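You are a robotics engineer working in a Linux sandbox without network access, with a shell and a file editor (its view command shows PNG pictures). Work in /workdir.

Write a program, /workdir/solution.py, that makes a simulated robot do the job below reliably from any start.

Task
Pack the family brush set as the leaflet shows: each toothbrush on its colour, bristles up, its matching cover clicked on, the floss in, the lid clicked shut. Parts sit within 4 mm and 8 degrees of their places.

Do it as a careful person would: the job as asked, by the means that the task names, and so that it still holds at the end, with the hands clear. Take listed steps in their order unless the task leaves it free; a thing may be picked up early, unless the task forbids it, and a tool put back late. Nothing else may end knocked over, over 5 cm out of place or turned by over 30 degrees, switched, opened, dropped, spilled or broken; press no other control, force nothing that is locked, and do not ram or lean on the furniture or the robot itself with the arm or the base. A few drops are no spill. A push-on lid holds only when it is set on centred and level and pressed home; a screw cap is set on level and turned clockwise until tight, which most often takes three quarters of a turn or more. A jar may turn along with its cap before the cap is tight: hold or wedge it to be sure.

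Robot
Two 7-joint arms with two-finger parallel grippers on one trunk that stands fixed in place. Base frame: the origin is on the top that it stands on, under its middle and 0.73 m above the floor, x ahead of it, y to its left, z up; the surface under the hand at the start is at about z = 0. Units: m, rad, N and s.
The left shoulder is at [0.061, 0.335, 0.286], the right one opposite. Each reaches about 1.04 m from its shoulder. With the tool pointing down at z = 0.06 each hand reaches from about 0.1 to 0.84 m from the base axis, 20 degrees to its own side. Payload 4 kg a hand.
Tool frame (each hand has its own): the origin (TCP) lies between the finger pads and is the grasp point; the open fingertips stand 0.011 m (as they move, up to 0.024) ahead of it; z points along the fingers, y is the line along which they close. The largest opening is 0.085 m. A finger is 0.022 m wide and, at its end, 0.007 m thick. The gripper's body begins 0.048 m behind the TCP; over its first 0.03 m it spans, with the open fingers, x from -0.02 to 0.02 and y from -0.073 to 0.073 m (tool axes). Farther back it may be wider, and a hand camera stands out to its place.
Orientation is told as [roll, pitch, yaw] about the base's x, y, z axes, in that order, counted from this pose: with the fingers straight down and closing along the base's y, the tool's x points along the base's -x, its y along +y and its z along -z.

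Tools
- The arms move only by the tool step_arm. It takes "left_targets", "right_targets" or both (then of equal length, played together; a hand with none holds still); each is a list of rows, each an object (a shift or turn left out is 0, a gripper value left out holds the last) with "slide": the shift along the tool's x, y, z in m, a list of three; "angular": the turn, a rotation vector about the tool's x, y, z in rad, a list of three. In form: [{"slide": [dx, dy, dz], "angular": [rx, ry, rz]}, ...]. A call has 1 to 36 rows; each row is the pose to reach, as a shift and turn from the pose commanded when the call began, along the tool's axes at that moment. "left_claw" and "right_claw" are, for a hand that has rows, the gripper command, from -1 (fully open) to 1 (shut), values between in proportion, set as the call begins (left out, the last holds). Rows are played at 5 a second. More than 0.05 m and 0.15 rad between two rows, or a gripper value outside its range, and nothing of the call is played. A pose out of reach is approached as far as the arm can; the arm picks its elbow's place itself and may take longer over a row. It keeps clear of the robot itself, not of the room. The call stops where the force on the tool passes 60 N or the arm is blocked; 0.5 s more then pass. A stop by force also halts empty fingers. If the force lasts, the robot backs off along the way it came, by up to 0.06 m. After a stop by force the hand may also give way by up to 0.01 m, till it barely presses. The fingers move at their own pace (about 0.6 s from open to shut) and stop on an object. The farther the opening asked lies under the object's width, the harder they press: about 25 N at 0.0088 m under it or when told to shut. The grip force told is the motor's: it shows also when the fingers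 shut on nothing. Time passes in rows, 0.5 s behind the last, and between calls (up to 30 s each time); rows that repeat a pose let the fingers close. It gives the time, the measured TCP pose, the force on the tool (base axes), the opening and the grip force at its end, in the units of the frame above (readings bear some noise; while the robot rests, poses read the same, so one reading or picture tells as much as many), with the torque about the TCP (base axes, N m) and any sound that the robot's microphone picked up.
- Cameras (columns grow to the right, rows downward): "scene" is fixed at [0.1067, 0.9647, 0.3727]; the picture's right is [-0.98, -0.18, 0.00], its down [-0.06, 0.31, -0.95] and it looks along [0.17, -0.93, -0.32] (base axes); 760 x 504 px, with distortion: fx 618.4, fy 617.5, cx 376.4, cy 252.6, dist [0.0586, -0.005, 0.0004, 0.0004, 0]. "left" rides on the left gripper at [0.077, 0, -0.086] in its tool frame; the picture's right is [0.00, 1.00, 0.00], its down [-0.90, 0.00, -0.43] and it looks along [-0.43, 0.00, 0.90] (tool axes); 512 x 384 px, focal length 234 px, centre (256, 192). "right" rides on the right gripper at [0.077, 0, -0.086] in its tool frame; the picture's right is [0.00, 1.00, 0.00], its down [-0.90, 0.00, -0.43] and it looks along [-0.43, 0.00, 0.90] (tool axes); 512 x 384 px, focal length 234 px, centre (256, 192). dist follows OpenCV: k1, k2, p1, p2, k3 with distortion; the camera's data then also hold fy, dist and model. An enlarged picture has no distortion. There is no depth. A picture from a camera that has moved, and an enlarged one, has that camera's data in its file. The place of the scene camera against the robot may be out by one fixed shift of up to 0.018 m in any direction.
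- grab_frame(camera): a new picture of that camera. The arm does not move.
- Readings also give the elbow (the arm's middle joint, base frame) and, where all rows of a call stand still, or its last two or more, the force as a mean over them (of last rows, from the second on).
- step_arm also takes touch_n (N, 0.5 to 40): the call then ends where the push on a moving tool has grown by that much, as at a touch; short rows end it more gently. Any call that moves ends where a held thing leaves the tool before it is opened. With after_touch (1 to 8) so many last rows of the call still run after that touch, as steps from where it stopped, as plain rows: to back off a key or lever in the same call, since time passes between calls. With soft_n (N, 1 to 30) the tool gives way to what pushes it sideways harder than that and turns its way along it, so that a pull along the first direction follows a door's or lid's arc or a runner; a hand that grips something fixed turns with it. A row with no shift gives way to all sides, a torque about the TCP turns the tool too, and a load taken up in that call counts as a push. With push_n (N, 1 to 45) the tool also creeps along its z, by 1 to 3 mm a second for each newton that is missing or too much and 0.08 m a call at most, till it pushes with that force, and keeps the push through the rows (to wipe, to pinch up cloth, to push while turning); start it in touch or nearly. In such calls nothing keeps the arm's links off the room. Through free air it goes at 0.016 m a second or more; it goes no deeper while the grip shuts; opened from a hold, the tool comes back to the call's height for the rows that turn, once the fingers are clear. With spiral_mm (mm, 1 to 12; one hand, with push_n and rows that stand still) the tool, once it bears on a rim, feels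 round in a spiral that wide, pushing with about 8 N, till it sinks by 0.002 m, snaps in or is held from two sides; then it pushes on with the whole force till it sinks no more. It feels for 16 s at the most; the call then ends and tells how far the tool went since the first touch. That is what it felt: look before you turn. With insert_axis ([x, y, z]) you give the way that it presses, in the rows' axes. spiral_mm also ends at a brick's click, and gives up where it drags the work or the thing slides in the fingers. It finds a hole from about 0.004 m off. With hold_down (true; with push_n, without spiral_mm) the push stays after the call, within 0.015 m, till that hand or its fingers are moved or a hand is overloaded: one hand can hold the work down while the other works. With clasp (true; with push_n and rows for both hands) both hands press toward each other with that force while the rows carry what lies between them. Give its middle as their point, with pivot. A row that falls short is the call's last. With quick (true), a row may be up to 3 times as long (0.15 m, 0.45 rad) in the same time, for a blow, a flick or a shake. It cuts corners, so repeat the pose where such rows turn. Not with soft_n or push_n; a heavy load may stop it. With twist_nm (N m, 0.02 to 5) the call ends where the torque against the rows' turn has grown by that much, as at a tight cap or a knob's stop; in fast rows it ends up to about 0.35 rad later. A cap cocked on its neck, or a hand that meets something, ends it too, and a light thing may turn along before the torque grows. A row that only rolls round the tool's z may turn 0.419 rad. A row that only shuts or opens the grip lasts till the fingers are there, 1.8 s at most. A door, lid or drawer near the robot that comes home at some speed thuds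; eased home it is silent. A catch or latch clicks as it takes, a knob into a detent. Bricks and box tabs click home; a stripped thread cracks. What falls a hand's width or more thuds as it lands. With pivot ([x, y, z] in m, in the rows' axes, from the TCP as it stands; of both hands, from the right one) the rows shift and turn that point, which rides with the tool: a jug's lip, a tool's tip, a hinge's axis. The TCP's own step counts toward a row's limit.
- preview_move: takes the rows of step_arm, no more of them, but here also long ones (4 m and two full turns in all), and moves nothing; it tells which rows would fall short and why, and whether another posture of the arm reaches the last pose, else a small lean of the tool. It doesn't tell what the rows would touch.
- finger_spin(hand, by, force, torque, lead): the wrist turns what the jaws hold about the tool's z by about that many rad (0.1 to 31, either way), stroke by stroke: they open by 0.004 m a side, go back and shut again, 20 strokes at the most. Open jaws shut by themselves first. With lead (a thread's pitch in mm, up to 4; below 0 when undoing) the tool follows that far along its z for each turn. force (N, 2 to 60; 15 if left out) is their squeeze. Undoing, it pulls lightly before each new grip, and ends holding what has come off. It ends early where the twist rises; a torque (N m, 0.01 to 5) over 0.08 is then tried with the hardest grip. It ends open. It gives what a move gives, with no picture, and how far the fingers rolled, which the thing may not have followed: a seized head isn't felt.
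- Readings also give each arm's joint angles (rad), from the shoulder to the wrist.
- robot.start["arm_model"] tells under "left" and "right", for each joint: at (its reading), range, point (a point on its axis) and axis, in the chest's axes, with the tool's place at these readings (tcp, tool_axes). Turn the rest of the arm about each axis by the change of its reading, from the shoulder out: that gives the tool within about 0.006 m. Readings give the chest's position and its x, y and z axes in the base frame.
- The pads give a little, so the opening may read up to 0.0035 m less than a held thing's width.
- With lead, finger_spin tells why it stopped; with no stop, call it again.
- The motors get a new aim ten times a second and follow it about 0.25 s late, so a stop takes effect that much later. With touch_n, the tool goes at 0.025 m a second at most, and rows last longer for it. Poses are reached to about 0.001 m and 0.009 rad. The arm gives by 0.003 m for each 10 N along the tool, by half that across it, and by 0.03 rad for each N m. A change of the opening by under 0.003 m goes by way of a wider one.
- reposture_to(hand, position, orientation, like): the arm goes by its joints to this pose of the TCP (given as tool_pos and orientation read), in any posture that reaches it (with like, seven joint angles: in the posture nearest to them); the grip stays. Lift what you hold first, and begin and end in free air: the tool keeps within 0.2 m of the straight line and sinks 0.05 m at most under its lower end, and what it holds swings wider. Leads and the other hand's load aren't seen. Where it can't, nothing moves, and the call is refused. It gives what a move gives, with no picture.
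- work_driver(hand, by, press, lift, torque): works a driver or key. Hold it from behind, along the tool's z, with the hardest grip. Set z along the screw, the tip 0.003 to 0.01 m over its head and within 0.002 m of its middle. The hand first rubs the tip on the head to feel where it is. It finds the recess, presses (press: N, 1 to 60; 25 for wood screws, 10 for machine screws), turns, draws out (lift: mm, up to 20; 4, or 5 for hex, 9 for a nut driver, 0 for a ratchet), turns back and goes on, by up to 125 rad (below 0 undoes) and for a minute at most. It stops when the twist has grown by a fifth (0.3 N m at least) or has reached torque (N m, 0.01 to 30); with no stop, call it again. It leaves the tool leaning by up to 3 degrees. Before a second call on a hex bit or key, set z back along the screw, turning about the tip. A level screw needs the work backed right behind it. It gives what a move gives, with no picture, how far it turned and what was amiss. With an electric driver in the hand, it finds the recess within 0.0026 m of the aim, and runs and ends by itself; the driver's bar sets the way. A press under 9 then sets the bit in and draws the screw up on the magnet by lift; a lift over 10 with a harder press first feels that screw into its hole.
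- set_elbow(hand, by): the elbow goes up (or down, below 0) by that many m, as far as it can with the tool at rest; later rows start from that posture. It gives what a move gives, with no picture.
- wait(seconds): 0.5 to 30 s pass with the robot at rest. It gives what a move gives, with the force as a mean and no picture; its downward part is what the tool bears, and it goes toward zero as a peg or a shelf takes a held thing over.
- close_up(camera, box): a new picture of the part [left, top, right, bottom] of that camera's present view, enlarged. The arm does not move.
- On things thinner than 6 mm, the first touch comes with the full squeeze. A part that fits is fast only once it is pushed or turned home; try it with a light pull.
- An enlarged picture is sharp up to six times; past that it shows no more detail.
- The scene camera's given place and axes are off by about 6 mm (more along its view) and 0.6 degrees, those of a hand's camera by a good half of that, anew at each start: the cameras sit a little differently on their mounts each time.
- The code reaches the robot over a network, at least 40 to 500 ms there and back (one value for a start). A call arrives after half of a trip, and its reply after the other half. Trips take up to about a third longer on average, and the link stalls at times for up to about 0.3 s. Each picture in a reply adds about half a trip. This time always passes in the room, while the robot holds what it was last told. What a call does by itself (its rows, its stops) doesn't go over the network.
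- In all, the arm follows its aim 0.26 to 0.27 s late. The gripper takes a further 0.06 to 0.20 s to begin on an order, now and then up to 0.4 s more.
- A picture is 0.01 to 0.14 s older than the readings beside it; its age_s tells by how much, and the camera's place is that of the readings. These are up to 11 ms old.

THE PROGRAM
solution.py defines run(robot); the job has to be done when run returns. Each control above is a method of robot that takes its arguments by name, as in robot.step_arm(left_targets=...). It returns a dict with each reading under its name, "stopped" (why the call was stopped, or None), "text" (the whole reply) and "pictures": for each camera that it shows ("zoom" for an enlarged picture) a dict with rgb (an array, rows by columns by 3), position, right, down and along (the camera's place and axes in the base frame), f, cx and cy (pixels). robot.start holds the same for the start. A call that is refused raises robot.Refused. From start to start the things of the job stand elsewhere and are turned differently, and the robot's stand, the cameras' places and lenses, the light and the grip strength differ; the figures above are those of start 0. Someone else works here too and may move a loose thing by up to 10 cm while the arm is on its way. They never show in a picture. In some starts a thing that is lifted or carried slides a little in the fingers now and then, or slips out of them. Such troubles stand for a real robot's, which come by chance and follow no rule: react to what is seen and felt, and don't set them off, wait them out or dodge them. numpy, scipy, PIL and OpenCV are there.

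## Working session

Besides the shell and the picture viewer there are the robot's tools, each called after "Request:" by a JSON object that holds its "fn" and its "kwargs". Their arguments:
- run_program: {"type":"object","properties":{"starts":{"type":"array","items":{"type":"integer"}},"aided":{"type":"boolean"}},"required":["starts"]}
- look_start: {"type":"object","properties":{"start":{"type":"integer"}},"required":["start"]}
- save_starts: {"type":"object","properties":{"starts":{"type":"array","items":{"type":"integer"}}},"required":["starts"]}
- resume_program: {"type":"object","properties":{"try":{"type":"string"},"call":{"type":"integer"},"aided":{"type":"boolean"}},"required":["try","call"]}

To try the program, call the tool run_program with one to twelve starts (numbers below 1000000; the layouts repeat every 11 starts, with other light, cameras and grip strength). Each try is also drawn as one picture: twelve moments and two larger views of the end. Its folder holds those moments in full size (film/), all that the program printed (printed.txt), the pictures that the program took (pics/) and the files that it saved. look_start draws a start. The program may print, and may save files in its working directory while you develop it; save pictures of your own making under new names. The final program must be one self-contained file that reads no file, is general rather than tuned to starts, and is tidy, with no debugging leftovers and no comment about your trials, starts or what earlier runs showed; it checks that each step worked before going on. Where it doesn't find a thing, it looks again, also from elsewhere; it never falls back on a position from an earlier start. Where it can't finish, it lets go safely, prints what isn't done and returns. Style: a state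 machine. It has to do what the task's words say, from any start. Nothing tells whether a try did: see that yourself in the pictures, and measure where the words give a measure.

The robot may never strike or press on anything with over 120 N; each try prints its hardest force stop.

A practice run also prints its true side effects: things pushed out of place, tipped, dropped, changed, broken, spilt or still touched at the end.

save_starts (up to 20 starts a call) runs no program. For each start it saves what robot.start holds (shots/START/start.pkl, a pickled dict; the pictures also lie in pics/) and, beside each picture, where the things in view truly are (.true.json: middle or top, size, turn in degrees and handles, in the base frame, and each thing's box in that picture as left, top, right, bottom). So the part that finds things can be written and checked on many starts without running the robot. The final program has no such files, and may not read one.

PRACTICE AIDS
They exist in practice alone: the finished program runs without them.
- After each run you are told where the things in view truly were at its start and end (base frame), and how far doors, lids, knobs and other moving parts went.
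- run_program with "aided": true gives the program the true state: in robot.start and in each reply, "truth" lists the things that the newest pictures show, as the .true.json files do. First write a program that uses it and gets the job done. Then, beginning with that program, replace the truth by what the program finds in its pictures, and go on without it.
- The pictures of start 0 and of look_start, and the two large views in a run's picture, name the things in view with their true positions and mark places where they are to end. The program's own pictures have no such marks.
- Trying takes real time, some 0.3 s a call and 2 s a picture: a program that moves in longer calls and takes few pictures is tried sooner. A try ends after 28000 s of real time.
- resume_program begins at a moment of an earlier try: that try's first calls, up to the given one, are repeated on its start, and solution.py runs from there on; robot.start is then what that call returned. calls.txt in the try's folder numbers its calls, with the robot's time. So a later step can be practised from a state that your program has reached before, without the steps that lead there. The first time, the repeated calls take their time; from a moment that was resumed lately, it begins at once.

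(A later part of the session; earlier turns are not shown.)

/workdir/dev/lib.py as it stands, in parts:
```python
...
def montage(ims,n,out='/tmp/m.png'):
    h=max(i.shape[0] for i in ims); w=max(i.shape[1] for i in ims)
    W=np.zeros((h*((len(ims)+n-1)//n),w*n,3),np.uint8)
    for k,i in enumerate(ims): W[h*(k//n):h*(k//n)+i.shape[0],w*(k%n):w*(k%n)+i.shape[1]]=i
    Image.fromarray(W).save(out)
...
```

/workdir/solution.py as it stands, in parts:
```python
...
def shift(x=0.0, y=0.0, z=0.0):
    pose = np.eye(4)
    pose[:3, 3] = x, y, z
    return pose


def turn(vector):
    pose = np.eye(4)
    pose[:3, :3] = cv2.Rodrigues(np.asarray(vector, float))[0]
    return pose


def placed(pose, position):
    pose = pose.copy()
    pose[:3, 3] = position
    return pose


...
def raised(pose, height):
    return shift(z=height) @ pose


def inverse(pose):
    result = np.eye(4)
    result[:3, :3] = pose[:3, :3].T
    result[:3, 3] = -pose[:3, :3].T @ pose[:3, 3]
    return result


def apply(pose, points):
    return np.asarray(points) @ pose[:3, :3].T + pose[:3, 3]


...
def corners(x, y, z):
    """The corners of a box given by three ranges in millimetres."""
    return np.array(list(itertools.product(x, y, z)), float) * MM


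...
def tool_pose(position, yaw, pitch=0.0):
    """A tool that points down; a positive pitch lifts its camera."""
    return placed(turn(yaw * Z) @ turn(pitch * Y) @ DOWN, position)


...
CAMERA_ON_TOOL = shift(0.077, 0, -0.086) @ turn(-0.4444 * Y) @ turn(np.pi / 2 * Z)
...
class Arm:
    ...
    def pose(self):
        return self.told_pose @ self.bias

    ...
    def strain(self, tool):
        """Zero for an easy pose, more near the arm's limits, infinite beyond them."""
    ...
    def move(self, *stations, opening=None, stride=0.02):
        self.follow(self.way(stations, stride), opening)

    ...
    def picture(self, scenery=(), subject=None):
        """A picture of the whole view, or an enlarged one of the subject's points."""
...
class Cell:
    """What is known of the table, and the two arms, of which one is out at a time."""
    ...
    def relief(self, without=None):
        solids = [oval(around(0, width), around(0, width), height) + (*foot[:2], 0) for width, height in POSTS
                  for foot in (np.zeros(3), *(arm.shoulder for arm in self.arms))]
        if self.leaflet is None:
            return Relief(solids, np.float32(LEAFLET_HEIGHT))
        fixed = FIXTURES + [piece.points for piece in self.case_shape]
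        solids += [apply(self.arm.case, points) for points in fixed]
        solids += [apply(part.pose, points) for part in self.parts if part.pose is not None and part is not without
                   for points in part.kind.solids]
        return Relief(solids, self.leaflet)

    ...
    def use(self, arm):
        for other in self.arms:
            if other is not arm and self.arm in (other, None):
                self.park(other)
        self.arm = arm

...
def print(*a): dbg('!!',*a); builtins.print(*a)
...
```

View /tmp/m.png

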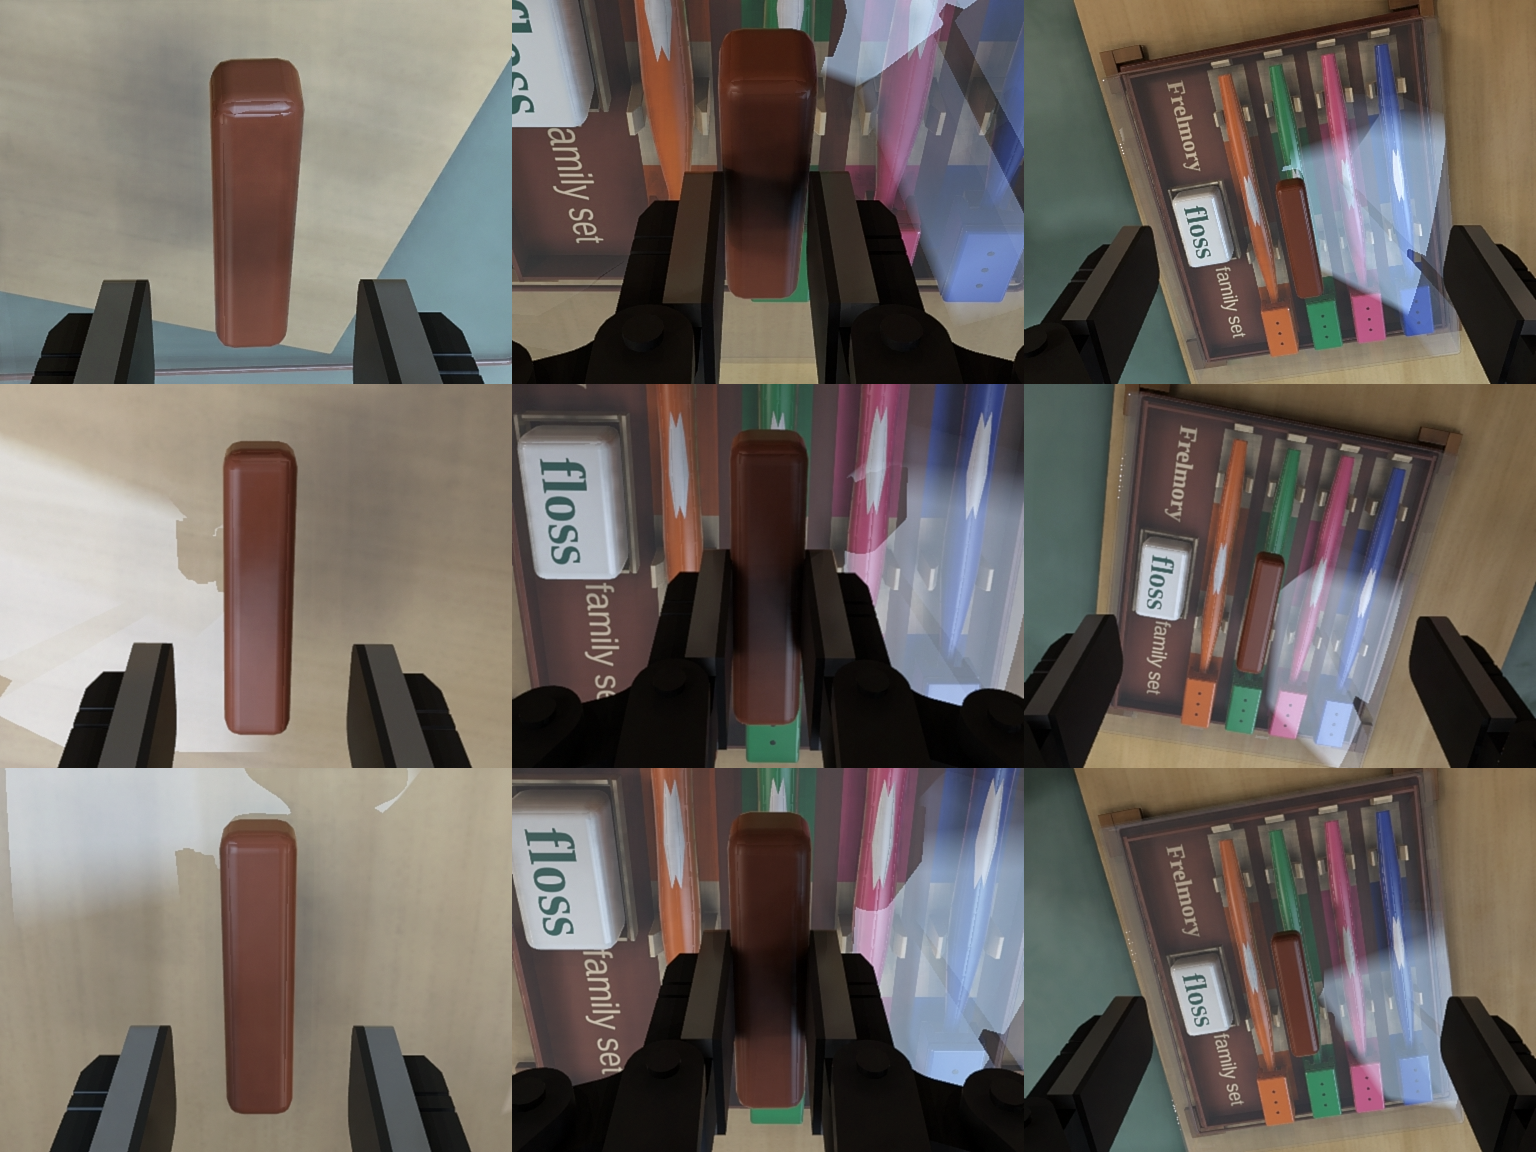

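```bash
cd /workdir; for d in runs/018_* runs/019_*; do echo == $d; grep -E "examine lid|pick lid" $d/debug.txt | cut -c1-175 | head -4; sed -n '/^SEAT lid/,$p' $d/debug.txt | grep -m1 "in hand" | cut -c1-230;  sed -n '/^SEAT lid/,$p' $d/debug.txt | grep -m2 -E "step" | cut -c1-80 | tr '\n' ' '; echo; done
```

```text
== runs/018_start0
   examine lid pics [44, 45, 46] [ 344.3 -160.3   45.4] yaw 28.1 tilt 0.0 share 0.81/433 TRUE [ 345. -161.   32.] yaw 28.0 tilt 0

== runs/018_start1
   examine lid pics [44, 45, 46] [ 331.3 -159.2   45.3] yaw 30.3 tilt 0.0 share 0.82/426 TRUE [ 331. -159.   32.] yaw 30.0 tilt 0
   pick lid pics [100] [-1.7  0.  -0. ] rot [-0. -0.  0.] share 0.91/130 TRUE [ 331. -159.   32.] yaw 30.0 tilt 0 bias [ 0.5 -0.1  0.3]
   examine lid pics [104, 105, 106] [314.  -43.2  61.7] yaw 32.9 tilt 0.0 share 0.28/435 TRUE [ 328. -147.   32.] yaw 32.0 tilt 0
   examine lid pics [109, 110, 111] [ 328.5 -147.    45.7] yaw 32.4 tilt 0.0 share 0.84/426 TRUE [ 328. -147.   32.] yaw 32.0 tilt 0
   in hand: chosen [-0.7  0.  -0.3] rot [-0.  -4.3 -0. ] ['0.31', '0.77', '0.67', '0.79'] slid [0.2 0.  1.1] rot [-0.  -5.5 -0. ] pic 113 est [277.5 169.2  80.3] yaw 89.7 tilt 4.7 TRUE [277. 171.  66.] yaw 90.0 tilt 0
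      step 587 [310.7 -43.5  97.7] F [ 0.3  0.1 -0.6] w 4.1         step feel [ 327.1 -147.9   65.2] 
== runs/018_start10
   examine lid pics [62, 63, 64] [ 358.  -118.6   45.5] yaw -89.4 tilt 0.0 share 0.96/434 TRUE [ 358. -119.   32.] yaw -89.0 tilt 0

== runs/018_start2
   examine lid pics [46, 47, 48] [ 311.5 -105.7   35. ] yaw -89.9 tilt 0.0 share 0.24/305 TRUE [ 282. -335.   32.] yaw 93.0 tilt 0
   examine lid pics [49, 50, 51] [354.7 236.3  25.3] yaw 89.3 tilt 0.0 share 0.12/365 TRUE [ 282. -335.   32.] yaw 93.0 tilt 0
   examine lid pics [57, 58, 59] [ 281.4 -334.7   45.8] yaw -87.3 tilt 0.0 share 0.93/428 TRUE [ 282. -335.   32.] yaw 93.0 tilt 0
   pick lid pics [109] [-0.9 -0.3 -0. ] rot [-0. -0. -0.] share 1.00/134 TRUE [ 282. -335.   32.] yaw 93.0 tilt 0 bias [-1.1  0.9  0.1]
   in hand: chosen [ 0.3 -0.2 -0.1] rot [ 0. -0. -0.] ['0.89', '0.87', '0.72', '0.84'] slid [-0.2 -0.2 -1.1] rot [ 0.   0.2 -0. ] pic 110 est [275.5 -29.6  79.3] yaw -89.9 tilt 0.5 TRUE [276. -30.  65.] yaw 90.0 tilt 1
      step feel [275.7 -26.7  69. ]       step 618 [276.2 -27.5  69.9] F [ 0.2 -0.3  1.2] w 16.1 stopped in row 15 ( 
== runs/018_start3
   examine lid pics [45, 46, 47] [ 247.7 -381.3   44.1] yaw 16.5 tilt 0.0 share 0.94/425 TRUE [ 248. -380.   30.] yaw -164.0 tilt 4
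   pick lid pics [120] [-0.1  0.2 -0. ] rot [ 0.  -0.  -0.2] share 0.88/117 TRUE [ 248. -380.   30.] yaw -164.0 tilt 4 bias [-0.1  0.2  0.5]
   examine lid pics [122, 123, 124] seat[-0.5 -0.9 -0.8] rot [0. 0. 0.] share 0.83/358 TRUE [274. -30.  36.] yaw 90.0 tilt 0
   in hand: chosen [-0.3  0.3 -0.7] rot [-0. -1. -0.] ['0.80', '0.93', '0.91', '0.93'] slid [-0.3  0.3 -0.7] rot [-0. -1. -0.] pic 121 est [274.3 -28.9  79.6] yaw -89.9 tilt 1.2 TRUE [275. -30.  67.] yaw 90.0 tilt 4
      step feel [274.7 -37.6  72.3]       step 689 [274.9 -37.2  74.5] F [-0.3 -0.8 -1.5] w 15.7 stopped in row 15 ( 
== runs/018_start4
   examine lid pics [45, 46, 47] [ 329.9 -206.2   46.1] yaw -76.2 tilt 0.0 share 0.84/427 TRUE [ 331. -205.   32.] yaw 104.0 tilt 0
   pick lid pics [97] [ 0.1  0.4 -0. ] rot [-0. -0. -0.] share 0.94/130 TRUE [ 331. -205.   32.] yaw 104.0 tilt 0 bias [ 0.7  0.3 -0.4]
   examine lid pics [99, 100, 101] seat[-0.3  0.6 -1.1] rot [-0.  -0.   0.4] share 0.74/311 TRUE [275.  70.  36.] yaw -90.0 tilt 0
   in hand: chosen [ 0.3 -0.1  0. ] rot [-0.   0.1 -0. ] ['0.93', '0.90', '0.93', '0.92'] slid [ 0.  -0.1 -0.9] rot [ 0.   1.8 -0. ] pic 98 est [273.6  67.2  78.7] yaw 89.9 tilt 0.1 TRUE [274.  68.  65.] yaw -90.0 tilt 0
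      step feel [275.1  69.   68.6]       step 562 [275.3  68.7  69.8] F [1.6 0.4 1.1] w 16.2 stopped in row 15 (lef 
== runs/018_start5
   examine lid pics [45, 46, 47] [ 359.7 -220.6   45.7] yaw -84.5 tilt 0.0 share 0.85/435 TRUE [ 360. -220.   32.] yaw -85.0 tilt 0
   pick lid pics [113] [-0.6  0.2  0. ] rot [-0. -0. -0.] share 0.98/131 TRUE [ 360. -220.   32.] yaw -85.0 tilt 0 bias [-0.2 -0.2 -0. ]
   examine lid pics [117, 118, 119] [302.2 -32.9  71. ] yaw -9.7 tilt 0.0 share 0.09/358 TRUE [ 343. -164.   32.] yaw -86.0 tilt 0
   examine lid pics [122, 123, 124] [ 343.  -164.7   45.1] yaw -85.4 tilt 0.0 share 0.84/435 TRUE [ 343. -164.   32.] yaw -86.0 tilt 0
   in hand: chosen [-0.2  0.1 -1.2] rot [ 0.  -2.9  0. ] ['0.70', '0.94', '0.94', '0.93'] slid [-0.2  0.1 -1.2] rot [ 0.  -2.9  0. ] pic 126 est [274.8  70.4  78.2] yaw -90.1 tilt 2.6 TRUE [275.  71.  66.] yaw -90.0 tilt 1
      step 713 [312.7 -63.4  96.2] F [ 0.1 -0.1 -0.2] w 4.1         step feel [ 343.4 -164.7   64.1] 
== runs/018_start6
   examine lid pics [45, 46, 47] [ 336.4 -358.6   46.4] yaw 66.1 tilt 0.0 share 0.94/424 TRUE [ 337. -358.   32.] yaw 66.0 tilt 0

== runs/018_start7
   examine lid pics [44, 45, 46] [ 191.9 -116.1   46.3] yaw 11.0 tilt 0.0 share 0.86/427 TRUE [ 193. -116.   32.] yaw -169.0 tilt 0
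   pick lid pics [113] [ 0.7 -0.3 -0. ] rot [0. 0. 0.] share 0.97/133 TRUE [ 193. -116.   32.] yaw -169.0 tilt 0 bias [-0.4  0.   0.8]
   examine lid pics [115, 116, 117] seat[-0.3  1.  -1.1] rot [ 0.   0.  -0.1] share 0.77/298 TRUE [224. 120.  36.] yaw 90.0 tilt 0
   in hand: chosen [ 2.6  0.  -2.9] rot [0.  1.4 0. ] ['0.82', '0.90', '0.92', '0.90'] slid [ 2.6  0.  -2.9] rot [0.  1.4 0. ] pic 114 est [224.7 116.   75.6] yaw -89.8 tilt 1.3 TRUE [224. 118.  63.] yaw 90.0 tilt 0
      step feel [225.4 121.2  72.7]       step 667 [225.2 121.7  76. ] F [ 0.1  0.6 -0.9] w 16.1 stopped in row 15 ( 
== runs/018_start8
   examine lid pics [66, 67, 68] [ 242.9 -274.    44.7] yaw 80.3 tilt 3.6 share 0.97/430 TRUE [ 244. -273.   31.] yaw 80.0 tilt 4
   pick lid pics [127] [ 1.6 -0.7 -0.1] rot [-0.   0.  -0.3] share 0.92/130 TRUE [ 244. -273.   31.] yaw 80.0 tilt 4 bias [-1.3 -0.6  0.2]
   examine lid pics [129, 130, 131] seat[-0.1  0.3  0.6] rot [-0.   0.  -0.2] share 0.84/344 TRUE [275.  70.  36.] yaw 90.0 tilt 0
   in hand: chosen [-0.7 -0.1 -0.2] rot [ 0.  -1.9  0.1] ['0.69', '0.96', '0.98', '0.92'] slid [-0.7 -0.1 -0.2] rot [ 0.  -1.9  0.1] pic 128 est [273.1  72.5  77.4] yaw 90.2 tilt 2.2 TRUE [273.  72.  64.] yaw 90.0 tilt 2
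      step feel [275.3  70.5  69.4]       step 693 [276.3  69.8  71. ] F [-1.8  1.8  0.1] w 16.2   
== runs/018_start9
   examine lid pics [44, 45, 46] [ 239.7 -112.    46.3] yaw -15.0 tilt 0.0 share 0.86/435 TRUE [ 241. -113.   32.] yaw -15.0 tilt 0
   pick lid pics [104] [ 0.4 -0.9 -0. ] rot [0. 0. 0.] share 0.93/130 TRUE [ 241. -113.   32.] yaw -15.0 tilt 0 bias [ 0.1 -0.3  0.4]
   examine lid pics [106, 107, 108] seat[ 0.1 -0.7 -0.8] rot [ 0.  -0.  -0.3] share 0.74/298 TRUE [275. 170.  36.] yaw -90.0 tilt 0
   in hand: chosen [ 1.4 -0.2  1. ] rot [0.  5.5 0. ] ['0.74', '0.87', '0.86', '0.85'] slid [ 1.4 -0.2  1. ] rot [0.  5.5 0. ] pic 105 est [273.3 168.7  78.7] yaw -89.8 tilt 5.4 TRUE [274. 170.  63.] yaw -90.0 tilt 0
      step feel [274.9 174.1  67.9]       step 599 [275.3 174.6  75.7] F [ 0.1 -0.2 -0.4] w 16.1 stopped in row 13 ( 
== runs/019_start11
   examine lid pics [44, 45, 46] [ 344.8 -160.3   46.2] yaw 28.0 tilt 0.0 share 0.93/430 TRUE [ 345. -161.   32.] yaw 28.0 tilt 0
   pick lid pics [120] [-2.2 -0.9 -0. ] rot [-0.  -0.   0.1] share 0.90/130 TRUE [ 345. -161.   32.] yaw 28.0 tilt 0 bias [-0.5 -0.   0.5]
   examine lid pics [122, 123, 124] seat[-1.1  1.2 -0.4] rot [-0.  0.  0.] share 0.98/260 TRUE [274. 169.  36.] yaw 90.0 tilt 0
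   in hand: chosen [ 1.5  0.1 -2.3] rot [ 0.   2.3 -0. ] ['0.33', '0.65', '0.79', '0.65'] slid [ 1.5  0.1 -2.3] rot [ 0.   2.3 -0. ] pic 121 est [274.9 172.2  77.4] yaw 90.0 tilt 1.9 TRUE [275. 173.  65.] yaw 90.0 tilt 0
      step feel [275.3 167.7  71.2]       step 718 [274.7 168.1  72.9] F [ 0.7 -0.6  1.7] w 16.0   
== runs/019_start12
   examine lid pics [47, 48, 49] [ 331.1 -159.5   45.7] yaw 30.3 tilt 0.0 share 0.75/426 TRUE [ 331. -159.   32.] yaw 30.0 tilt 0
   pick lid pics [106] [-2.  -0.1 -0. ] rot [-0. -0. -0.] share 0.90/130 TRUE [ 331. -159.   32.] yaw 30.0 tilt 0 bias [-0.1  0.4  0.4]
   examine lid pics [108, 109, 110] seat[-0.6 -0.  -1. ] rot [0.2 2.2 0.1] share 0.95/297 TRUE [275. 169.  36.] yaw 90.0 tilt 0
   in hand: chosen [ 1.8 -0.  -1.8] rot [ 0.  2. -0.] ['0.34', '0.69', '0.70', '0.71'] slid [ 1.3 -0.   1.1] rot [-0.  -4.6 -0. ] pic 107 est [275.4 170.3  77.2] yaw 89.8 tilt 2.1 TRUE [275. 171.  65.] yaw 90.0 tilt 0
      step feel [275.1 166.9  72.4]       step 608 [276.3 168.1  82.3] F [-0.8 -0.5 -0.4] w 16.0 stopped in row 11 ( 
== runs/019_start13
   examine lid pics [45, 46, 47] [ 359.  -330.2   46.4] yaw 93.6 tilt 0.0 share 0.81/418 TRUE [ 359. -330.   32.] yaw 94.0 tilt 0
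   pick lid pics [97] [ 1.3  0.  -0. ] rot [ 0.  0. -0.] share 0.91/130 TRUE [ 359. -330.   32.] yaw 94.0 tilt 0 bias [-0.1 -0.1  0.3]
   examine lid pics [99, 100, 101] seat[ 0.2  0.4 -0.6] rot [0.1 2.3 0.2] share 0.98/272 TRUE [275. -30.  36.] yaw -90.0 tilt 0
   in hand: chosen [-1.1  0.  -1.7] rot [ 0.  -2.4  0. ] ['0.81', '0.88', '0.90', '0.90'] slid [-1.1  0.  -1.7] rot [ 0.  -2.4  0. ] pic 98 est [275.9 -30.   77.6] yaw -89.9 tilt 2.4 TRUE [276. -30.  65.] yaw -90.0 tilt 0
      step feel [275.3 -31.3  70.6]       step 564 [275.1 -31.1  72.8] F [ 0.1  1.3 -0.5] w 16.1 stopped in row 15 ( 
== runs/019_start14
   examine lid pics [45, 46, 47] [ 248.2 -381.1   44.5] yaw 16.5 tilt 0.0 share 0.94/427 TRUE [ 248. -380.   30.] yaw -164.0 tilt 4
   pick lid pics [117] [ 0.   0.2 -0. ] rot [ 0.  -0.  -0.4] share 0.89/117 TRUE [ 248. -380.   30.] yaw -164.0 tilt 4 bias [-0.5 -0.   0.3]
   in hand: chosen [ 4.4  0.5 -6.1] rot [-0.  -7.  -0.1] ['0.25', '0.55', '0.48', '0.92'] slid [ 4.4  0.5 -6.1] rot [-0.  -7.  -0.1] pic 118 est [271.8 -26.2  72.9] yaw 90.3 tilt 7.1 TRUE [272. -30.  54.] yaw -90.0 tilt 5
      step feel [275.9 -22.2  77.2]       step 701 [276.2 -21.4  87.1] F [-0.7  0.  -1.8] w 15.7 stopped in row 10 ( 
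== runs/019_start15
   examine lid pics [45, 46, 47] [ 330.9 -204.1   45.7] yaw 103.6 tilt 0.0 share 0.85/428 TRUE [ 331. -205.   32.] yaw 104.0 tilt 0
   pick lid pics [101] [-0.2 -0.1  0. ] rot [ 0. -0.  0.] share 0.95/131 TRUE [ 331. -205.   32.] yaw 104.0 tilt 0 bias [-1.5 -0.8  0.5]
   examine lid pics [103, 104, 105] seat[ 0.9  0.1 -1.1] rot [-0.1  1.7 -0.4] share 0.91/262 TRUE [275.  71.  36.] yaw 90.0 tilt 0
   in hand: chosen [-0.2  0.4  0. ] rot [-0. -0.  0.] ['0.93', '0.91', '0.89', '0.92'] slid [-0.9  0.4  1.1] rot [-0.   0.7  0. ] pic 102 est [274.1  70.1  79.8] yaw 90.0 tilt 0.5 TRUE [274.  70.  65.] yaw 90.0 tilt 1
      step feel [275.2  69.9  67.6]       step 569 [275.3  69.7  69.3] F [0.1 0.5 1.1] w 16.0 stopped in row 14 (lef 
== runs/019_start16
   examine lid pics [45, 46, 47] [ 359.7 -220.4   45.9] yaw 95.4 tilt 0.0 share 0.76/435 TRUE [ 360. -220.   32.] yaw -85.0 tilt 0
   pick lid pics [120] [-0.4 -0.2 -0. ] rot [0. 0. 0.] share 0.92/130 TRUE [ 360. -220.   32.] yaw -85.0 tilt 0 bias [ 0.1 -0.   0.2]
   examine lid pics [122, 123, 124] seat[-0.7  0.9 -0.1] rot [ 0.   0.  -0.2] share 0.97/278 TRUE [274.  69.  36.] yaw 90.0 tilt 0
   in hand: chosen [-0.4 -0.1 -2.3] rot [ 0.  -0.4  0. ] ['0.33', '0.76', '0.77', '0.68'] slid [-0.4 -0.1 -2.3] rot [ 0.  -0.4  0. ] pic 121 est [274.9  69.7  76.4] yaw -89.9 tilt 0.4 TRUE [275.  69.  62.] yaw 90.0 tilt 0
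      step feel [275.   69.2  72.1]       step 988 [274.6  70.1  73.7] F [-0.2 -0.2  0.4] w 15.9 stopped in row 14 ( 
== runs/019_start17
   examine lid pics [45, 46, 47] [ 336.9 -359.    46.3] yaw 66.1 tilt 0.0 share 0.89/427 TRUE [ 337. -358.   32.] yaw 66.0 tilt 0
   pick lid pics [101] [ 1.1 -0.  -0. ] rot [ 0. -0.  0.] share 0.84/125 TRUE [ 337. -358.   32.] yaw 66.0 tilt 0 bias [-0.1  0.2  0.2]
   examine lid pics [103, 104, 105] seat[-0.8 -0.  -0.2] rot [0.  0.  0.1] share 0.98/282 TRUE [276. -31.  36.] yaw 90.0 tilt 0
   in hand: chosen [ 0.5  0.1 -0.2] rot [0.  0.  0.1] ['1.00', '1.00', '1.00', '1.00'] slid [ 0.7  0.1 -0.4] rot [0.  0.8 0.1] pic 102 est [275.5 -28.3  77.2] yaw 90.0 tilt 0.3 TRUE [275. -29.  63.] yaw 90.0 tilt 0
      step feel [275.8 -27.7  70.3]       step 580 [276.1 -27.5  72.3] F [ 0.7 -0.2 -0.1] w 16.0 stopped in row 15 ( 
== runs/019_start18
   examine lid pics [44, 45, 46] [ 191.9 -116.3   45.8] yaw 11.0 tilt 0.0 share 0.98/435 TRUE [ 193. -116.   32.] yaw -169.0 tilt 0
   pick lid pics [104] [ 2.4 -0.2 -0. ] rot [ 0.   0.  -0.1] share 0.92/133 TRUE [ 193. -116.   32.] yaw -169.0 tilt 0 bias [-0.5 -0.7  0.4]
   in hand: chosen [ 1.2  0.2 -2.3] rot [0.  1.1 0. ] ['0.61', '0.90', '0.93', '0.90'] slid [ 1.2  0.2 -2.3] rot [0.  1.1 0. ] pic 105 est [225.  118.8  76.3] yaw -89.8 tilt 1.2 TRUE [225. 121.  64.] yaw 90.0 tilt 0
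      step feel [225.2 118.6  71.5]       step 644 [225.2 118.6  74.4] F [-0.5 -1.1  1.1] w 15.8 stopped in row 15 ( 
== runs/019_start19
   examine lid pics [45, 46, 47] [ 243.5 -273.3   44.8] yaw 79.6 tilt 0.0 share 0.82/435 TRUE [ 244. -273.   31.] yaw 80.0 tilt 4
   pick lid pics [100] [1.  0.2 0. ] rot [ 0.  -0.   0.5] share 1.00/132 TRUE [ 244. -273.   31.] yaw 80.0 tilt 4 bias [-0.2 -0.4  0. ]
   examine lid pics [102, 103, 104] seat[-0.3  0.5 -1.1] rot [ 0.  -0.  -0.3] share 0.89/264 TRUE [275.  70.  36.] yaw 90.0 tilt 0
   in hand: chosen [-1.   0.2 -0. ] rot [ 0.  -5.   0.2] ['0.62', '0.98', '1.00', '1.00'] slid [-1.   0.2 -0. ] rot [ 0.  -5.   0.2] pic 101 est [271.4  70.2  78.8] yaw 90.0 tilt 5.0 TRUE [272.  70.  66.] yaw 90.0 tilt 4
      step feel [275.6  71.4  69.7]       step 575 [276.   70.5  70.5] F [-1.5  1.7  1. ] w 16.1 stopped in row 15 ( 
== runs/019_start20
   examine lid pics [44, 45, 46] [ 240.2 -113.    46.5] yaw 164.9 tilt 0.0 share 0.83/432 TRUE [ 241. -113.   32.] yaw -15.0 tilt 0
   pick lid pics [96] [-1.2 -0.1 -0. ] rot [-0.  0.  0.] share 0.94/131 TRUE [ 241. -113.   32.] yaw -15.0 tilt 0 bias [-0.3 -0.2  0.3]
   examine lid pics [98, 99, 100] seat[-0.9 -0.2 -0.4] rot [0.  0.  0.2] share 0.96/320 TRUE [276. 169.  36.] yaw 90.0 tilt 0
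   in hand: chosen [-0.2 -0.1 -0.2] rot [0.  0.1 0. ] ['0.83', '0.80', '0.86', '0.87'] slid [ 0.3 -0.2  0.5] rot [-0.   3.5  0. ] pic 97 est [275.1 170.6  78.2] yaw -90.2 tilt 0.1 TRUE [275. 170.  63.] yaw 90.0 tilt 0
      step feel [275.7 170.3  69.6]       step 544 [276.2 170.   72. ] F [-0.1 -1.4  0.5] w 15.8 stopped in row 15 ( 
== runs/019_start21
   examine lid pics [44, 45, 46] [ 357.5 -119.7   46.3] yaw 90.7 tilt 0.0 share 0.77/427 TRUE [ 358. -119.   32.] yaw -89.0 tilt 0
   pick lid pics [113] [ 1.7 -0.7 -0. ] rot [-0.  0. -0.] share 0.90/130 TRUE [ 358. -119.   32.] yaw -89.0 tilt 0 bias [-0.4 -0.2  0.3]
   in hand: chosen [ 0.5 -0.1 -0.8] rot [0.  3.8 0. ] ['0.64', '0.89', '0.89', '0.89'] slid [ 0.5 -0.1 -0.8] rot [0.  3.8 0. ] pic 114 est [275.4 170.1  78. ] yaw -89.7 tilt 3.5 TRUE [275. 172.  64.] yaw 90.0 tilt 0
      step feel [275.6 170.9  67.7]       step 648 [275.7 172.3  73.5] F [-0.1 -1.   1.8] w 16.0 stopped in row 13 ( 
```

```bash
cd /workdir; cat > /tmp/x1.py <<'EOF'

def run(robot):
    cell=Cell(robot); arm=cell.arms[1]; cell.use(arm)
    case=shift(.275,.17,0)
    def look(target,yaw,pitch,dist,size):
        tool=tool_pose(target,yaw,pitch)@inverse(CAMERA_ON_TOOL@shift(0,0.3*dist*-1*0,dist))
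        tool=placed(tool,tool[:3,3])
        print(tool[:3,3],arm.strain(tool))
        arm.move(raised(arm.pose,max(0,.2-arm.pose[2,3])),placed(tool,(*tool[:2,3],.2)),tool,stride=.04)
        arm.picture(subject=np.array(target)+corners((-size,size),(-size,size),(0,)))
    look((.275+.084,.17-.1,.022),np.pi+.5,0.0,.19,20)
    look((.275+.084,.17-.0,.022),np.pi+.1,-0.3,.2,20)
    look((.275,.17-.104,.022),-np.pi/2,-0.3,.2,20)
    lid=shift(.241,-.113,0)@turn(np.radians(-15)*Z)
    look(apply(lid,[.1045,.0875,.025]),np.pi+.5,-0.3,.2,30)
    look(apply(lid,[.1045,0,.025]),np.pi,-0.3,.2,30)
    look(apply(lid,[.1045,-.0875,.025]),np.pi-.8,0.,.2,30)
EOF
cat src/10* src/15* src/20* src/30* src/35* src/38* /tmp/x1.py > solution.py; sed -i 's/return Relief(solids, np.float32(LEAFLET_HEIGHT))/return Relief(solids, np.float32(0.1))/' solution.py
```

```text
(no output)
```

Request:
{"fn": "run_program", "kwargs": {"starts": [20], "aided": true}}

```text
start 20: the program crashed; ended at 28 s after 14 calls; force stops 0; side effects: none; picture: runs/020_start20/film.png
truly, at the start (base frame, m): blue toothbrush middle [0.265, 0.429, 0.026], turned -90.0 degrees; pink toothbrush middle [0.365, 0.429, 0.026], turned -90.0 degrees; green toothbrush middle [0.215, 0.429, 0.026], turned -90.0 degrees; orange toothbrush middle [0.315, 0.429, 0.026], turned -90.0 degrees; blue head cover middle [0.389, 0.308, 0.017], turned 94.0 degrees; pink head cover middle [0.435, 0.349, 0.017], turned 7.0 degrees; green head cover middle [0.398, -0.014, 0.017], turned -116.0 degrees; orange head cover middle [0.418, -0.081, 0.017], turned 27.0 degrees; brush case lid middle [0.241, -0.113, 0.032], turned -15.0 degrees; brush set board middle [0.31, 0.17, 0.012], turned -90.0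 degrees; brush case middle [0.275, 0.17, 0.019], turned -90.0 degrees; brush set leaflet middle [0.598, 0.207, 0.133], turned -95.0 degrees
truly, at the end (base frame, m): blue toothbrush middle [0.265, 0.429, 0.026], turned -90.0 degrees; pink toothbrush middle [0.365, 0.429, 0.026], turned -90.0 degrees; green toothbrush middle [0.215, 0.429, 0.026], turned -90.0 degrees; orange toothbrush middle [0.315, 0.429, 0.026], turned -90.0 degrees; floss dispenser middle [0.108, 0.106, 0.009], turned 70.0 degrees; blue head cover middle [0.389, 0.308, 0.017], turned 94.0 degrees; pink head cover middle [0.435, 0.349, 0.017], turned 7.0 degrees; green head cover middle [0.398, -0.014, 0.017], turned -116.0 degrees; orange head cover middle [0.418, -0.081, 0.017], turned 27.0 degrees; brush case lid middle [0.241, -0.113, 0.032], turned -15.0 degrees; brush set board middle [0.31, 0.17, 0.012], turned -90.0 degrees; brush case middle [0.275, 0.17, 0.019], turned -90.0 degrees; blue plug middle [0.258, 0.872, 0.006], turned -90.0 degrees; brush set leaflet middle [0.598, 0.207, 0.133], turned -95.0 degrees
[0.37460439 0.04143636 0.10124973] 0.0
[0.38849272 0.14024762 0.10726353] 0.0
[0.3075481  0.0923751  0.10726353] 0.0
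[ 0.40333663 -0.07144683  0.11026353] 0.0
[ 0.36831435 -0.17259469  0.11026353] 0.0
[ 0.295944   -0.24724158  0.11424973] inf
Traceback (most recent call last):
  File "solution.py", line 1191, in run
    look(apply(lid,[.1045,-.0875,.025]),np.pi-.8,0.,.2,30)
    ~~~~^^^^^^^^^^^^^^^^^^^^^^^^^^^^^^^^^^^^^^^^^^^^^^^^^^
  File "solution.py", line 1183, in look
    arm.move(raised(arm.pose,max(0,.2-arm.pose[2,3])),placed(tool,(*tool[:2,3],.2)),tool,stride=.04)
    ~~~~~~~~^^^^^^^^^^^^^^^^^^^^^^^^^^^^^^^^^^^^^^^^^^^^^^^^^^^^^^^^^^^^^^^^^^^^^^^^^^^^^^^^^^^^^^^^
  File "solution.py", line 759, in move
    self.follow(self.way(stations, stride), opening)
    ~~~~~~~~~~~^^^^^^^^^^^^^^^^^^^^^^^^^^^^^^^^^^^^^
  File "solution.py", line 755, in follow
    if stopped := self.play(rows, opening):
                  ~~~~~~~~~^^^^^^^^^^^^^^^
  File "solution.py", line 745, in play
    if stopped := self.link.call("step_arm", **self.targets(part), **options)["stopped"]:
                  ~~~~~~~~~~~~~~^^^^^^^^^^^^^^^^^^^^^^^^^^^^^^^^^^^^^^^^^^^^^
  File "solution.py", line 829, in call
    self.reply.update(self.ask(control, **arguments))
                      ~~~~~~~~^^^^^^^^^^^^^^^^^^^^^^
  File "solution.py", line 824, in ask
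    raise Setback(f"{control} was refused: {refusal}") from None
<run_path>.Setback: step_arm was refused: row 12 steps farther than a row can; nothing moved
```

```bash
cd /workdir; ./build; cat > /tmp/v.py <<'EOF'
from lib import *
fs=[f for f in sorted(glob.glob('runs/020_start20/pics/*.png')) if '/000_' not in f]
montage([np.clip((np.array(Image.open(f).convert('RGB'))/255.)**.7*255,0,255).astype(np.uint8) for f in fs],3)
EOF
./py /tmp/v.py
```

```text
(no output)
```

View /tmp/m.png

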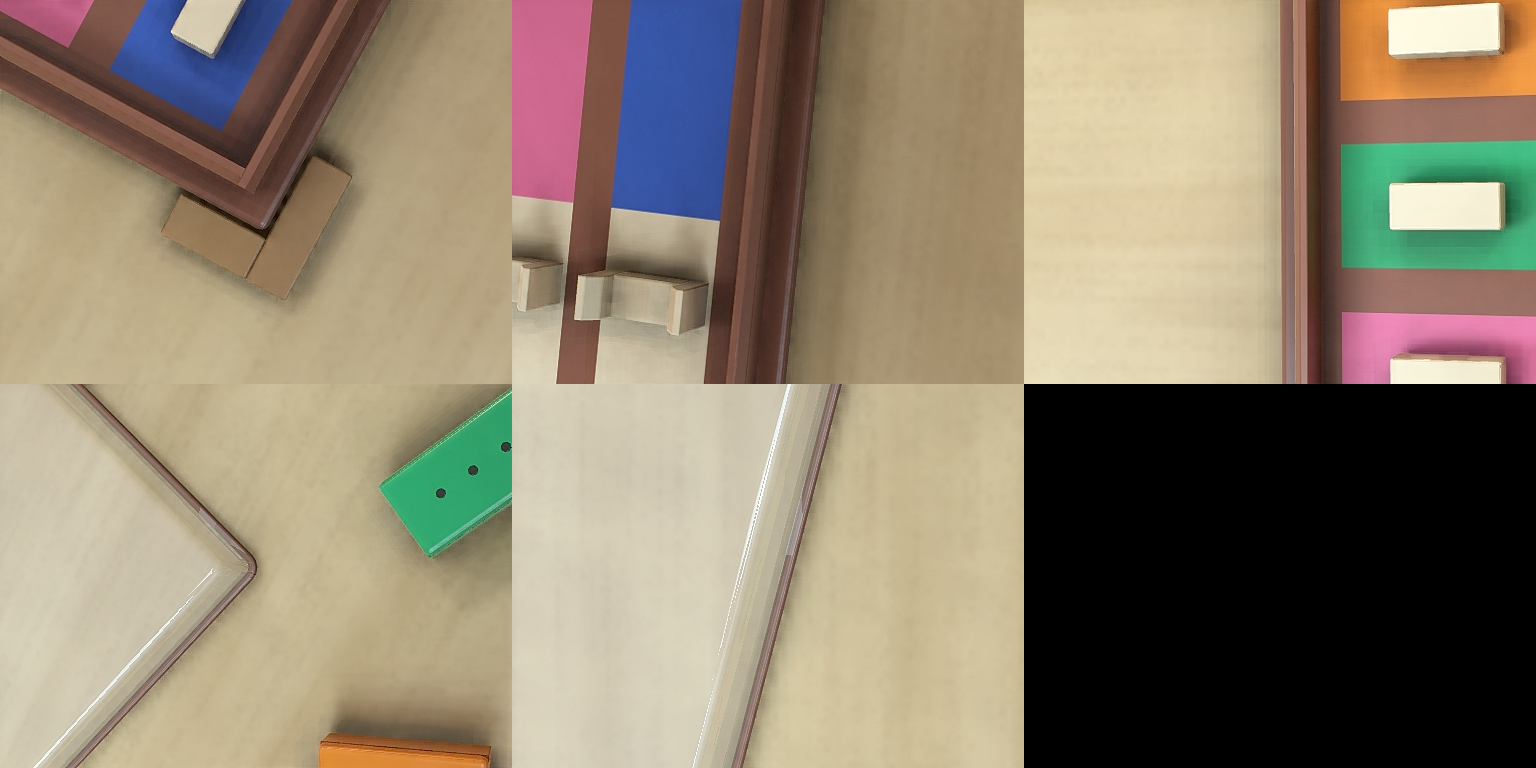

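```bash
cd /workdir; grep -n -B3 -A3 "no grip" runs/019_start16/debug.txt | grep -v "  step" | cut -c1-200 | head -70; grep -E "examine pink cover" runs/019_start16/debug.txt | cut -c1-200
```

```text
211-      preview 510 ['right_targets'] (row 25: the arm would meet the robot's body; short by 0.006 m and 0.0 rad; no clear posture reaches the last pose from 
212-      preview 511 ['right_targets'] (row 25: the arm would meet the robot's body; short by 0.006 m and 0.017 rad; no clear posture reaches the last pose fro
213-      preview 512 ['right_targets'] (row 25: the arm would meet the robot's body; short by 0.004 m and 0.0 rad; no clear posture reaches the last pose from 
214:!! Could not take it (pink cover): no grip reaches it
215-RECOVER pink cover call 512 t 757
217-SEARCH pink cover call 513 t 796
--
267-      preview 575 ['right_targets'] (row 28: the arm would meet the robot's body; short by 0.003 m and 0.14 rad; no clear posture reaches the last pose from
268-      preview 576 ['right_targets'] (row 8: the arm would meet the robot's body; short by 0.005 m and 0.0 rad; no clear posture reaches the last pose from h
269-      preview 577 ['right_targets'] (row 33: the arm would meet the robot's body; short by 0.02 m and 0.0 rad; no clear posture reaches the last pose from h
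270:!! Could not take it (pink cover): no grip reaches it
271-RECOVER pink cover call 577 t 822
273-SEARCH pink cover call 579 t 860
--
322-      preview 636 ['right_targets'] (row 8: the arm would meet the robot's body; short by 0.005 m and 0.175 rad; no clear posture reaches the last pose from
323-      preview 637 ['right_targets'] (row 9: the arm would meet the robot's body; short by 0.016 m and 0.0 rad; another posture of the arm reaches the last p
324-      preview 638 ['right_targets'] (row 9: the arm would meet the robot's body; short by 0.002 m and 0.087 rad; another posture of the arm reaches the last
325:!! Could not take it (pink cover): no grip reaches it
326-RECOVER pink cover call 638 t 868
328-SEARCH pink cover call 640 t 915
--
377-      preview 697 ['right_targets'] (row 28: the arm would meet the robot's body; short by 0.003 m and 0.14 rad; no clear posture reaches the last pose from
378-      preview 698 ['right_targets'] (row 9: the arm would meet the robot's body; short by 0.027 m and 0.0 rad; no clear posture reaches the last pose from h
379-      preview 699 ['right_targets'] (row 33: the arm would meet the robot's body; short by 0.013 m and 0.0 rad; no clear posture reaches the last pose from 
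380:!! Could not take it (pink cover): no grip reaches it
381-RECOVER pink cover call 699 t 924
383-SEARCH pink cover call 701 t 964
--
432-      preview 758 ['right_targets'] (row 8: the arm would meet the robot's body; short by 0.005 m and 0.175 rad; no clear posture reaches the last pose from
433-      preview 759 ['right_targets'] (row 5: the arm would meet the robot's body; short by 0.003 m and 0.017 rad; no clear posture reaches the last pose from
434-      preview 760 ['right_targets'] (row 9: the arm would meet the robot's body; short by 0.003 m and 0.14 rad; no clear posture reaches the last pose from 
435:!! Could not take it (pink cover): no grip reaches it
436-RECOVER pink cover call 760 t 973
438-SEARCH pink cover call 762 t 1017
   examine pink cover pics [36, 37, 38] [181.1 353.6  16.5] yaw 111.2 tilt 0.0 share 0.84/344 TRUE [181. 354.  17.] yaw -69.0 tilt 0
   examine pink cover pics [84, 85, 86] [181.1 353.6  16.5] yaw 111.1 tilt 0.0 share 0.88/353 TRUE [181. 354.  17.] yaw -69.0 tilt 0
   examine pink cover pics [87, 88, 89] [181.  353.5  16.5] yaw 111.2 tilt 0.0 share 0.87/345 TRUE [181. 354.  17.] yaw -69.0 tilt 0
   examine pink cover pics [90, 91, 92] [181.1 353.6  16.7] yaw 111.2 tilt 0.0 share 0.87/346 TRUE [181. 354.  17.] yaw -69.0 tilt 0
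   examine pink cover pics [93, 94, 95] [181.2 353.6  16.7] yaw 111.2 tilt 0.0 share 0.86/347 TRUE [181. 354.  17.] yaw -69.0 tilt 0
   examine pink cover pics [96, 97, 98] [181.  353.6  16.4] yaw 111.1 tilt 0.0 share 0.89/349 TRUE [181. 354.  17.] yaw -69.0 tilt 0
```

```bash
cd /workdir; sed -n '150,222p' runs/019_start16/debug.txt | grep -v "  step" | cut -c1-215 | awk 'NR<12 || NR%6==0'; sed -n '438,470p' runs/019_start16/debug.txt | grep -v "  step" | cut -c1-260 | grep -v preview; grep -h "preview" runs/019_*/debug.txt | sed 's/.*(row [0-9]*: //; s/;.*//' | sort | uniq -c
```

```text
   look_at_brush green brush pics [79] [-0.3  0.1  0. ] rot [ 0.  0. -0.] share 0.99/140 
   in hand: chosen [0.1 0.  0. ] rot [-0.  0.  0.] ['0.96', '0.98', '0.94', '0.96'] slid [ 0.2  0.  -0.1] rot [0.  0.2 0. ] pic 80 est [276.   18.1  56.5] yaw 89.9 tilt 0.1 TRUE [277.  18.  57.] yaw -90.0 tilt 0
VERIFY green cover call 452 t 741
   verify covered green brush pics [81, 82, 83] seat[ 0.6 -0.3 -0.1] rot [ 0.   0.  -0.6] share 0.97/412 TRUE [278.  70.  26.] yaw -91.0 tilt 0
PICK pink cover call 462 t 750
      preview 465 ['right_targets'] (row 25: the arm would meet the robot's body; short by 0.004 m and 0.017 rad; no clear posture reaches the last pose fro
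      preview 466 ['right_targets'] (row 26: the arm would meet the robot's body; short by 0.03 m and 0.0 rad; no clear posture reaches the last pose from h
      preview 467 ['right_targets'] (row 25: the arm would meet the robot's body; short by 0.01 m and 0.035 rad; no clear posture reaches the last pose from
      preview 468 ['right_targets'] (row 25: the arm would meet the robot's body; short by 0.029 m and 0.087 rad; no clear posture reaches the last pose fro
      preview 469 ['right_targets'] (row 25: the arm would meet the robot's body; short by 0.004 m and 0.017 rad; no clear posture reaches the last pose fro
      preview 470 ['right_targets'] (row 25: the arm would meet the robot's body; short by 0.015 m and 0.052 rad; no clear posture reaches the last pose fro
      preview 471 ['right_targets'] (row 25: the arm would meet the robot's body; short by 0.02 m and 0.0 rad; no clear posture reaches the last pose from h
      preview 477 ['right_targets'] (row 25: the arm would meet the robot's body; short by 0.029 m and 0.087 rad; no clear posture reaches the last pose fro
      preview 483 ['right_targets'] (row 24: the arm would meet the robot's body; short by 0.005 m and 0.017 rad; no clear posture reaches the last pose fro
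      preview 489 ['right_targets'] (row 26: the arm would meet the robot's body; short by 0.036 m and 0.0 rad; no clear posture reaches the last pose from 
      preview 495 ['right_targets'] (row 25: the arm would meet the robot's body; short by 0.033 m and 0.0 rad; no clear posture reaches the last pose from 
      preview 501 ['right_targets'] (row 24: the arm would meet the robot's body; short by 0.005 m and 0.017 rad; no clear posture reaches the last pose fro
      preview 507 ['right_targets'] (row 25: the arm would meet the robot's body; short by 0.015 m and 0.0 rad; no clear posture reaches the last pose from 
!! Could not take it (pink cover): no grip reaches it
PICK pink cover call 529 t 822
SEARCH pink cover call 762 t 1017
   examine pink cover pics [96, 97, 98] [181.  353.6  16.4] yaw 111.1 tilt 0.0 share 0.89/349 TRUE [181. 354.  17.] yaw -69.0 tilt 0
PICK pink cover call 773 t 1027
     14 joint 4 at its end (1 is at the shoulder)
      1 joint 6, 7 at its end (1 is at the shoulder)
      6 the arm would meet the other arm
    298 the arm would meet the robot's body
```

```bash
cd /workdir; sed -n '438,600p' runs/019_start16/debug.txt | grep -v "  step" | cut -c1-260 | grep -v preview | head -30;  sed -n '438,600p' runs/019_start16/debug.txt | grep -c preview; grep -c "robot's body" runs/01[89]*/debug.txt | grep -v ':0'; sed -n '438,600p' runs/019_start16/debug.txt | grep preview | cut -c1-60 | tail -3; grep -n -m3 -A1 "preview" runs/019_start16/calls.txt | cut -c1-300; sed -n 464,467p runs/019_start16/calls.txt | cut -c1-400
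```

```text
SEARCH pink cover call 762 t 1017
   examine pink cover pics [96, 97, 98] [181.  353.6  16.4] yaw 111.1 tilt 0.0 share 0.89/349 TRUE [181. 354.  17.] yaw -69.0 tilt 0
PICK pink cover call 773 t 1027
   plan right cost 1.2 grip [-11.    0.   27.5] z [0.3, 0.0, -0.96] x [-0.96, 0.0, -0.3] w 19 open 35 SEAT (42 calls)
   pick pink cover pics [99] [ 0.  -0.1  0. ] rot [ 0.  0. -0.] share 0.96/107 TRUE [181. 354.  17.] yaw -69.0 tilt 0 bias [ 0.1 -0.   0. ]
SEAT pink cover call 824 t 1065
   look_at_brush pink brush pics [100] [-1.2 -1.1  0. ] rot [0.  0.  0.1] share 0.93/177 
   in hand: chosen [ 0.3 -0.   0.3] rot [ 0. -0. -0.] ['0.94', '0.94', '0.90', '0.89'] slid [-0.  -0.   0.8] rot [ 0.  -0.2 -0. ] pic 101 est [307.1  17.7  58.6] yaw 89.8 tilt 0.3 TRUE [307.  17.  59.] yaw -90.0 tilt 0
VERIFY pink cover call 843 t 1095
   verify covered pink brush pics [102, 103, 104] seat[-0.5  0.2  0.5] rot [-0.   0.  -0.2] share 0.93/381 TRUE [308.  69.  26.] yaw -90.0 tilt 0
PICK blue cover call 854 t 1106
   plan left cost 0.3 grip [ 0.   0.  25.3] z [0.0, 0.0, -1.0] x [-1.0, 0.0, 0.0] w 19 open 35 SEAT (4 calls)
   unwind left [-0.347, 0.077, 0.862, 1.765, -0.061, 1.328, 0.094] [-1.066, 0.073, 0.086, 1.742, -0.007, 1.33, 0.024] 4
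   pick blue cover pics [105] [-1.3  1.1 -0. ] rot [-0.   0.  -0.1] share 0.97/110 TRUE [ 187. -120.   17.] yaw 5.0 tilt 0 bias [0.6 0.8 0.1]
SEAT blue cover call 870 t 1139
   look_at_brush blue brush pics [106] [0.9 1.1 0. ] rot [0. 0. 0.] share 0.94/140 
   in hand: chosen [0.3 0.  0.1] rot [-0.  0. -0.] ['0.96', '0.94', '0.98', '0.96'] slid [ 0.5  0.  -0.2] rot [ 0.  -0.5 -0. ] pic 107 est [337.5  17.9  57.6] yaw 89.8 tilt 0.5 TRUE [339.  17.  58.] yaw 90.0 tilt 0
VERIFY blue cover call 887 t 1165
   verify covered blue brush pics [108, 109, 110] seat[-0.2  0.   0.1] rot [-0.   0.   0.1] share 0.97/460 TRUE [338.  69.  26.] yaw -90.0 tilt 0
PICK floss call 897 t 1174
   plan right cost 1.5 grip [ 0.   9.7 16.9] z [-0.0, -0.5, -0.87] x [-0.0, -0.87, 0.5] w 48 open 64 to [370.3 229.6  19.6] yaw 150.0 tilt 0.0 (9 calls)
   unwind right [1.29, -0.066, 2.452, 1.763, 0.042, 1.325, 0.007] [1.337, -0.07, 2.499, 1.761, 0.044, 1.325, 0.009] 8
   pick floss pics [111] [ 0.   0.2 -0. ] rot [ 0.  -0.  -0.1] share 0.96/203 TRUE [161. 242.  17.] yaw -150.0 tilt 17 bias [-0.9 -0.7  0.3]
SET_ASIDE floss call 918 t 1224
SEARCH floss call 923 t 1234
   examine floss pics [112, 113, 114] [371.  230.1  18.8] yaw 149.2 tilt 0.0 share 0.82/625 TRUE [371. 231.  19.] yaw 149.0 tilt 0
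PICK floss call 933 t 1243
   plan right cost 0.6 grip [ 0.   0.  21.5] z [0.0, 0.0, -1.0] x [-0.0, -1.0, 0.0] w 48 open 64 SEAT (2 calls)
   pick floss pics [115] [ 0.  -0.2 -0. ] rot [-0.  -0.   0.1] share 0.76/196 TRUE [371. 231.  19.] yaw 149.0 tilt 0 bias [-0.5 -0.1  0.2]
SEAT floss call 943 t 1258
46
runs/018_start5/debug.txt:40
runs/018_start6/debug.txt:1
runs/018_start7/debug.txt:4
runs/018_start9/debug.txt:1
runs/019_start16/debug.txt:293
runs/019_start18/debug.txt:4
runs/019_start20/debug.txt:1
      preview 902 ['right_targets'] (row 8: the arm would me
      preview 903 ['right_targets'] (row 8: the arm would me
      preview 904 ['right_targets'] (row 8: the arm would me
1:1 0.3 s preview_move
2-2 5.7 s step_arm
--
4:4 9.9 s preview_move
5-5 15.8 s step_arm
--
8:8 18.4 s preview_move
9-9 21.3 s step_arm
464 757.0 s step_arm
465 757.5 s preview_move
466 757.9 s preview_move
467 758.3 s preview_move
```

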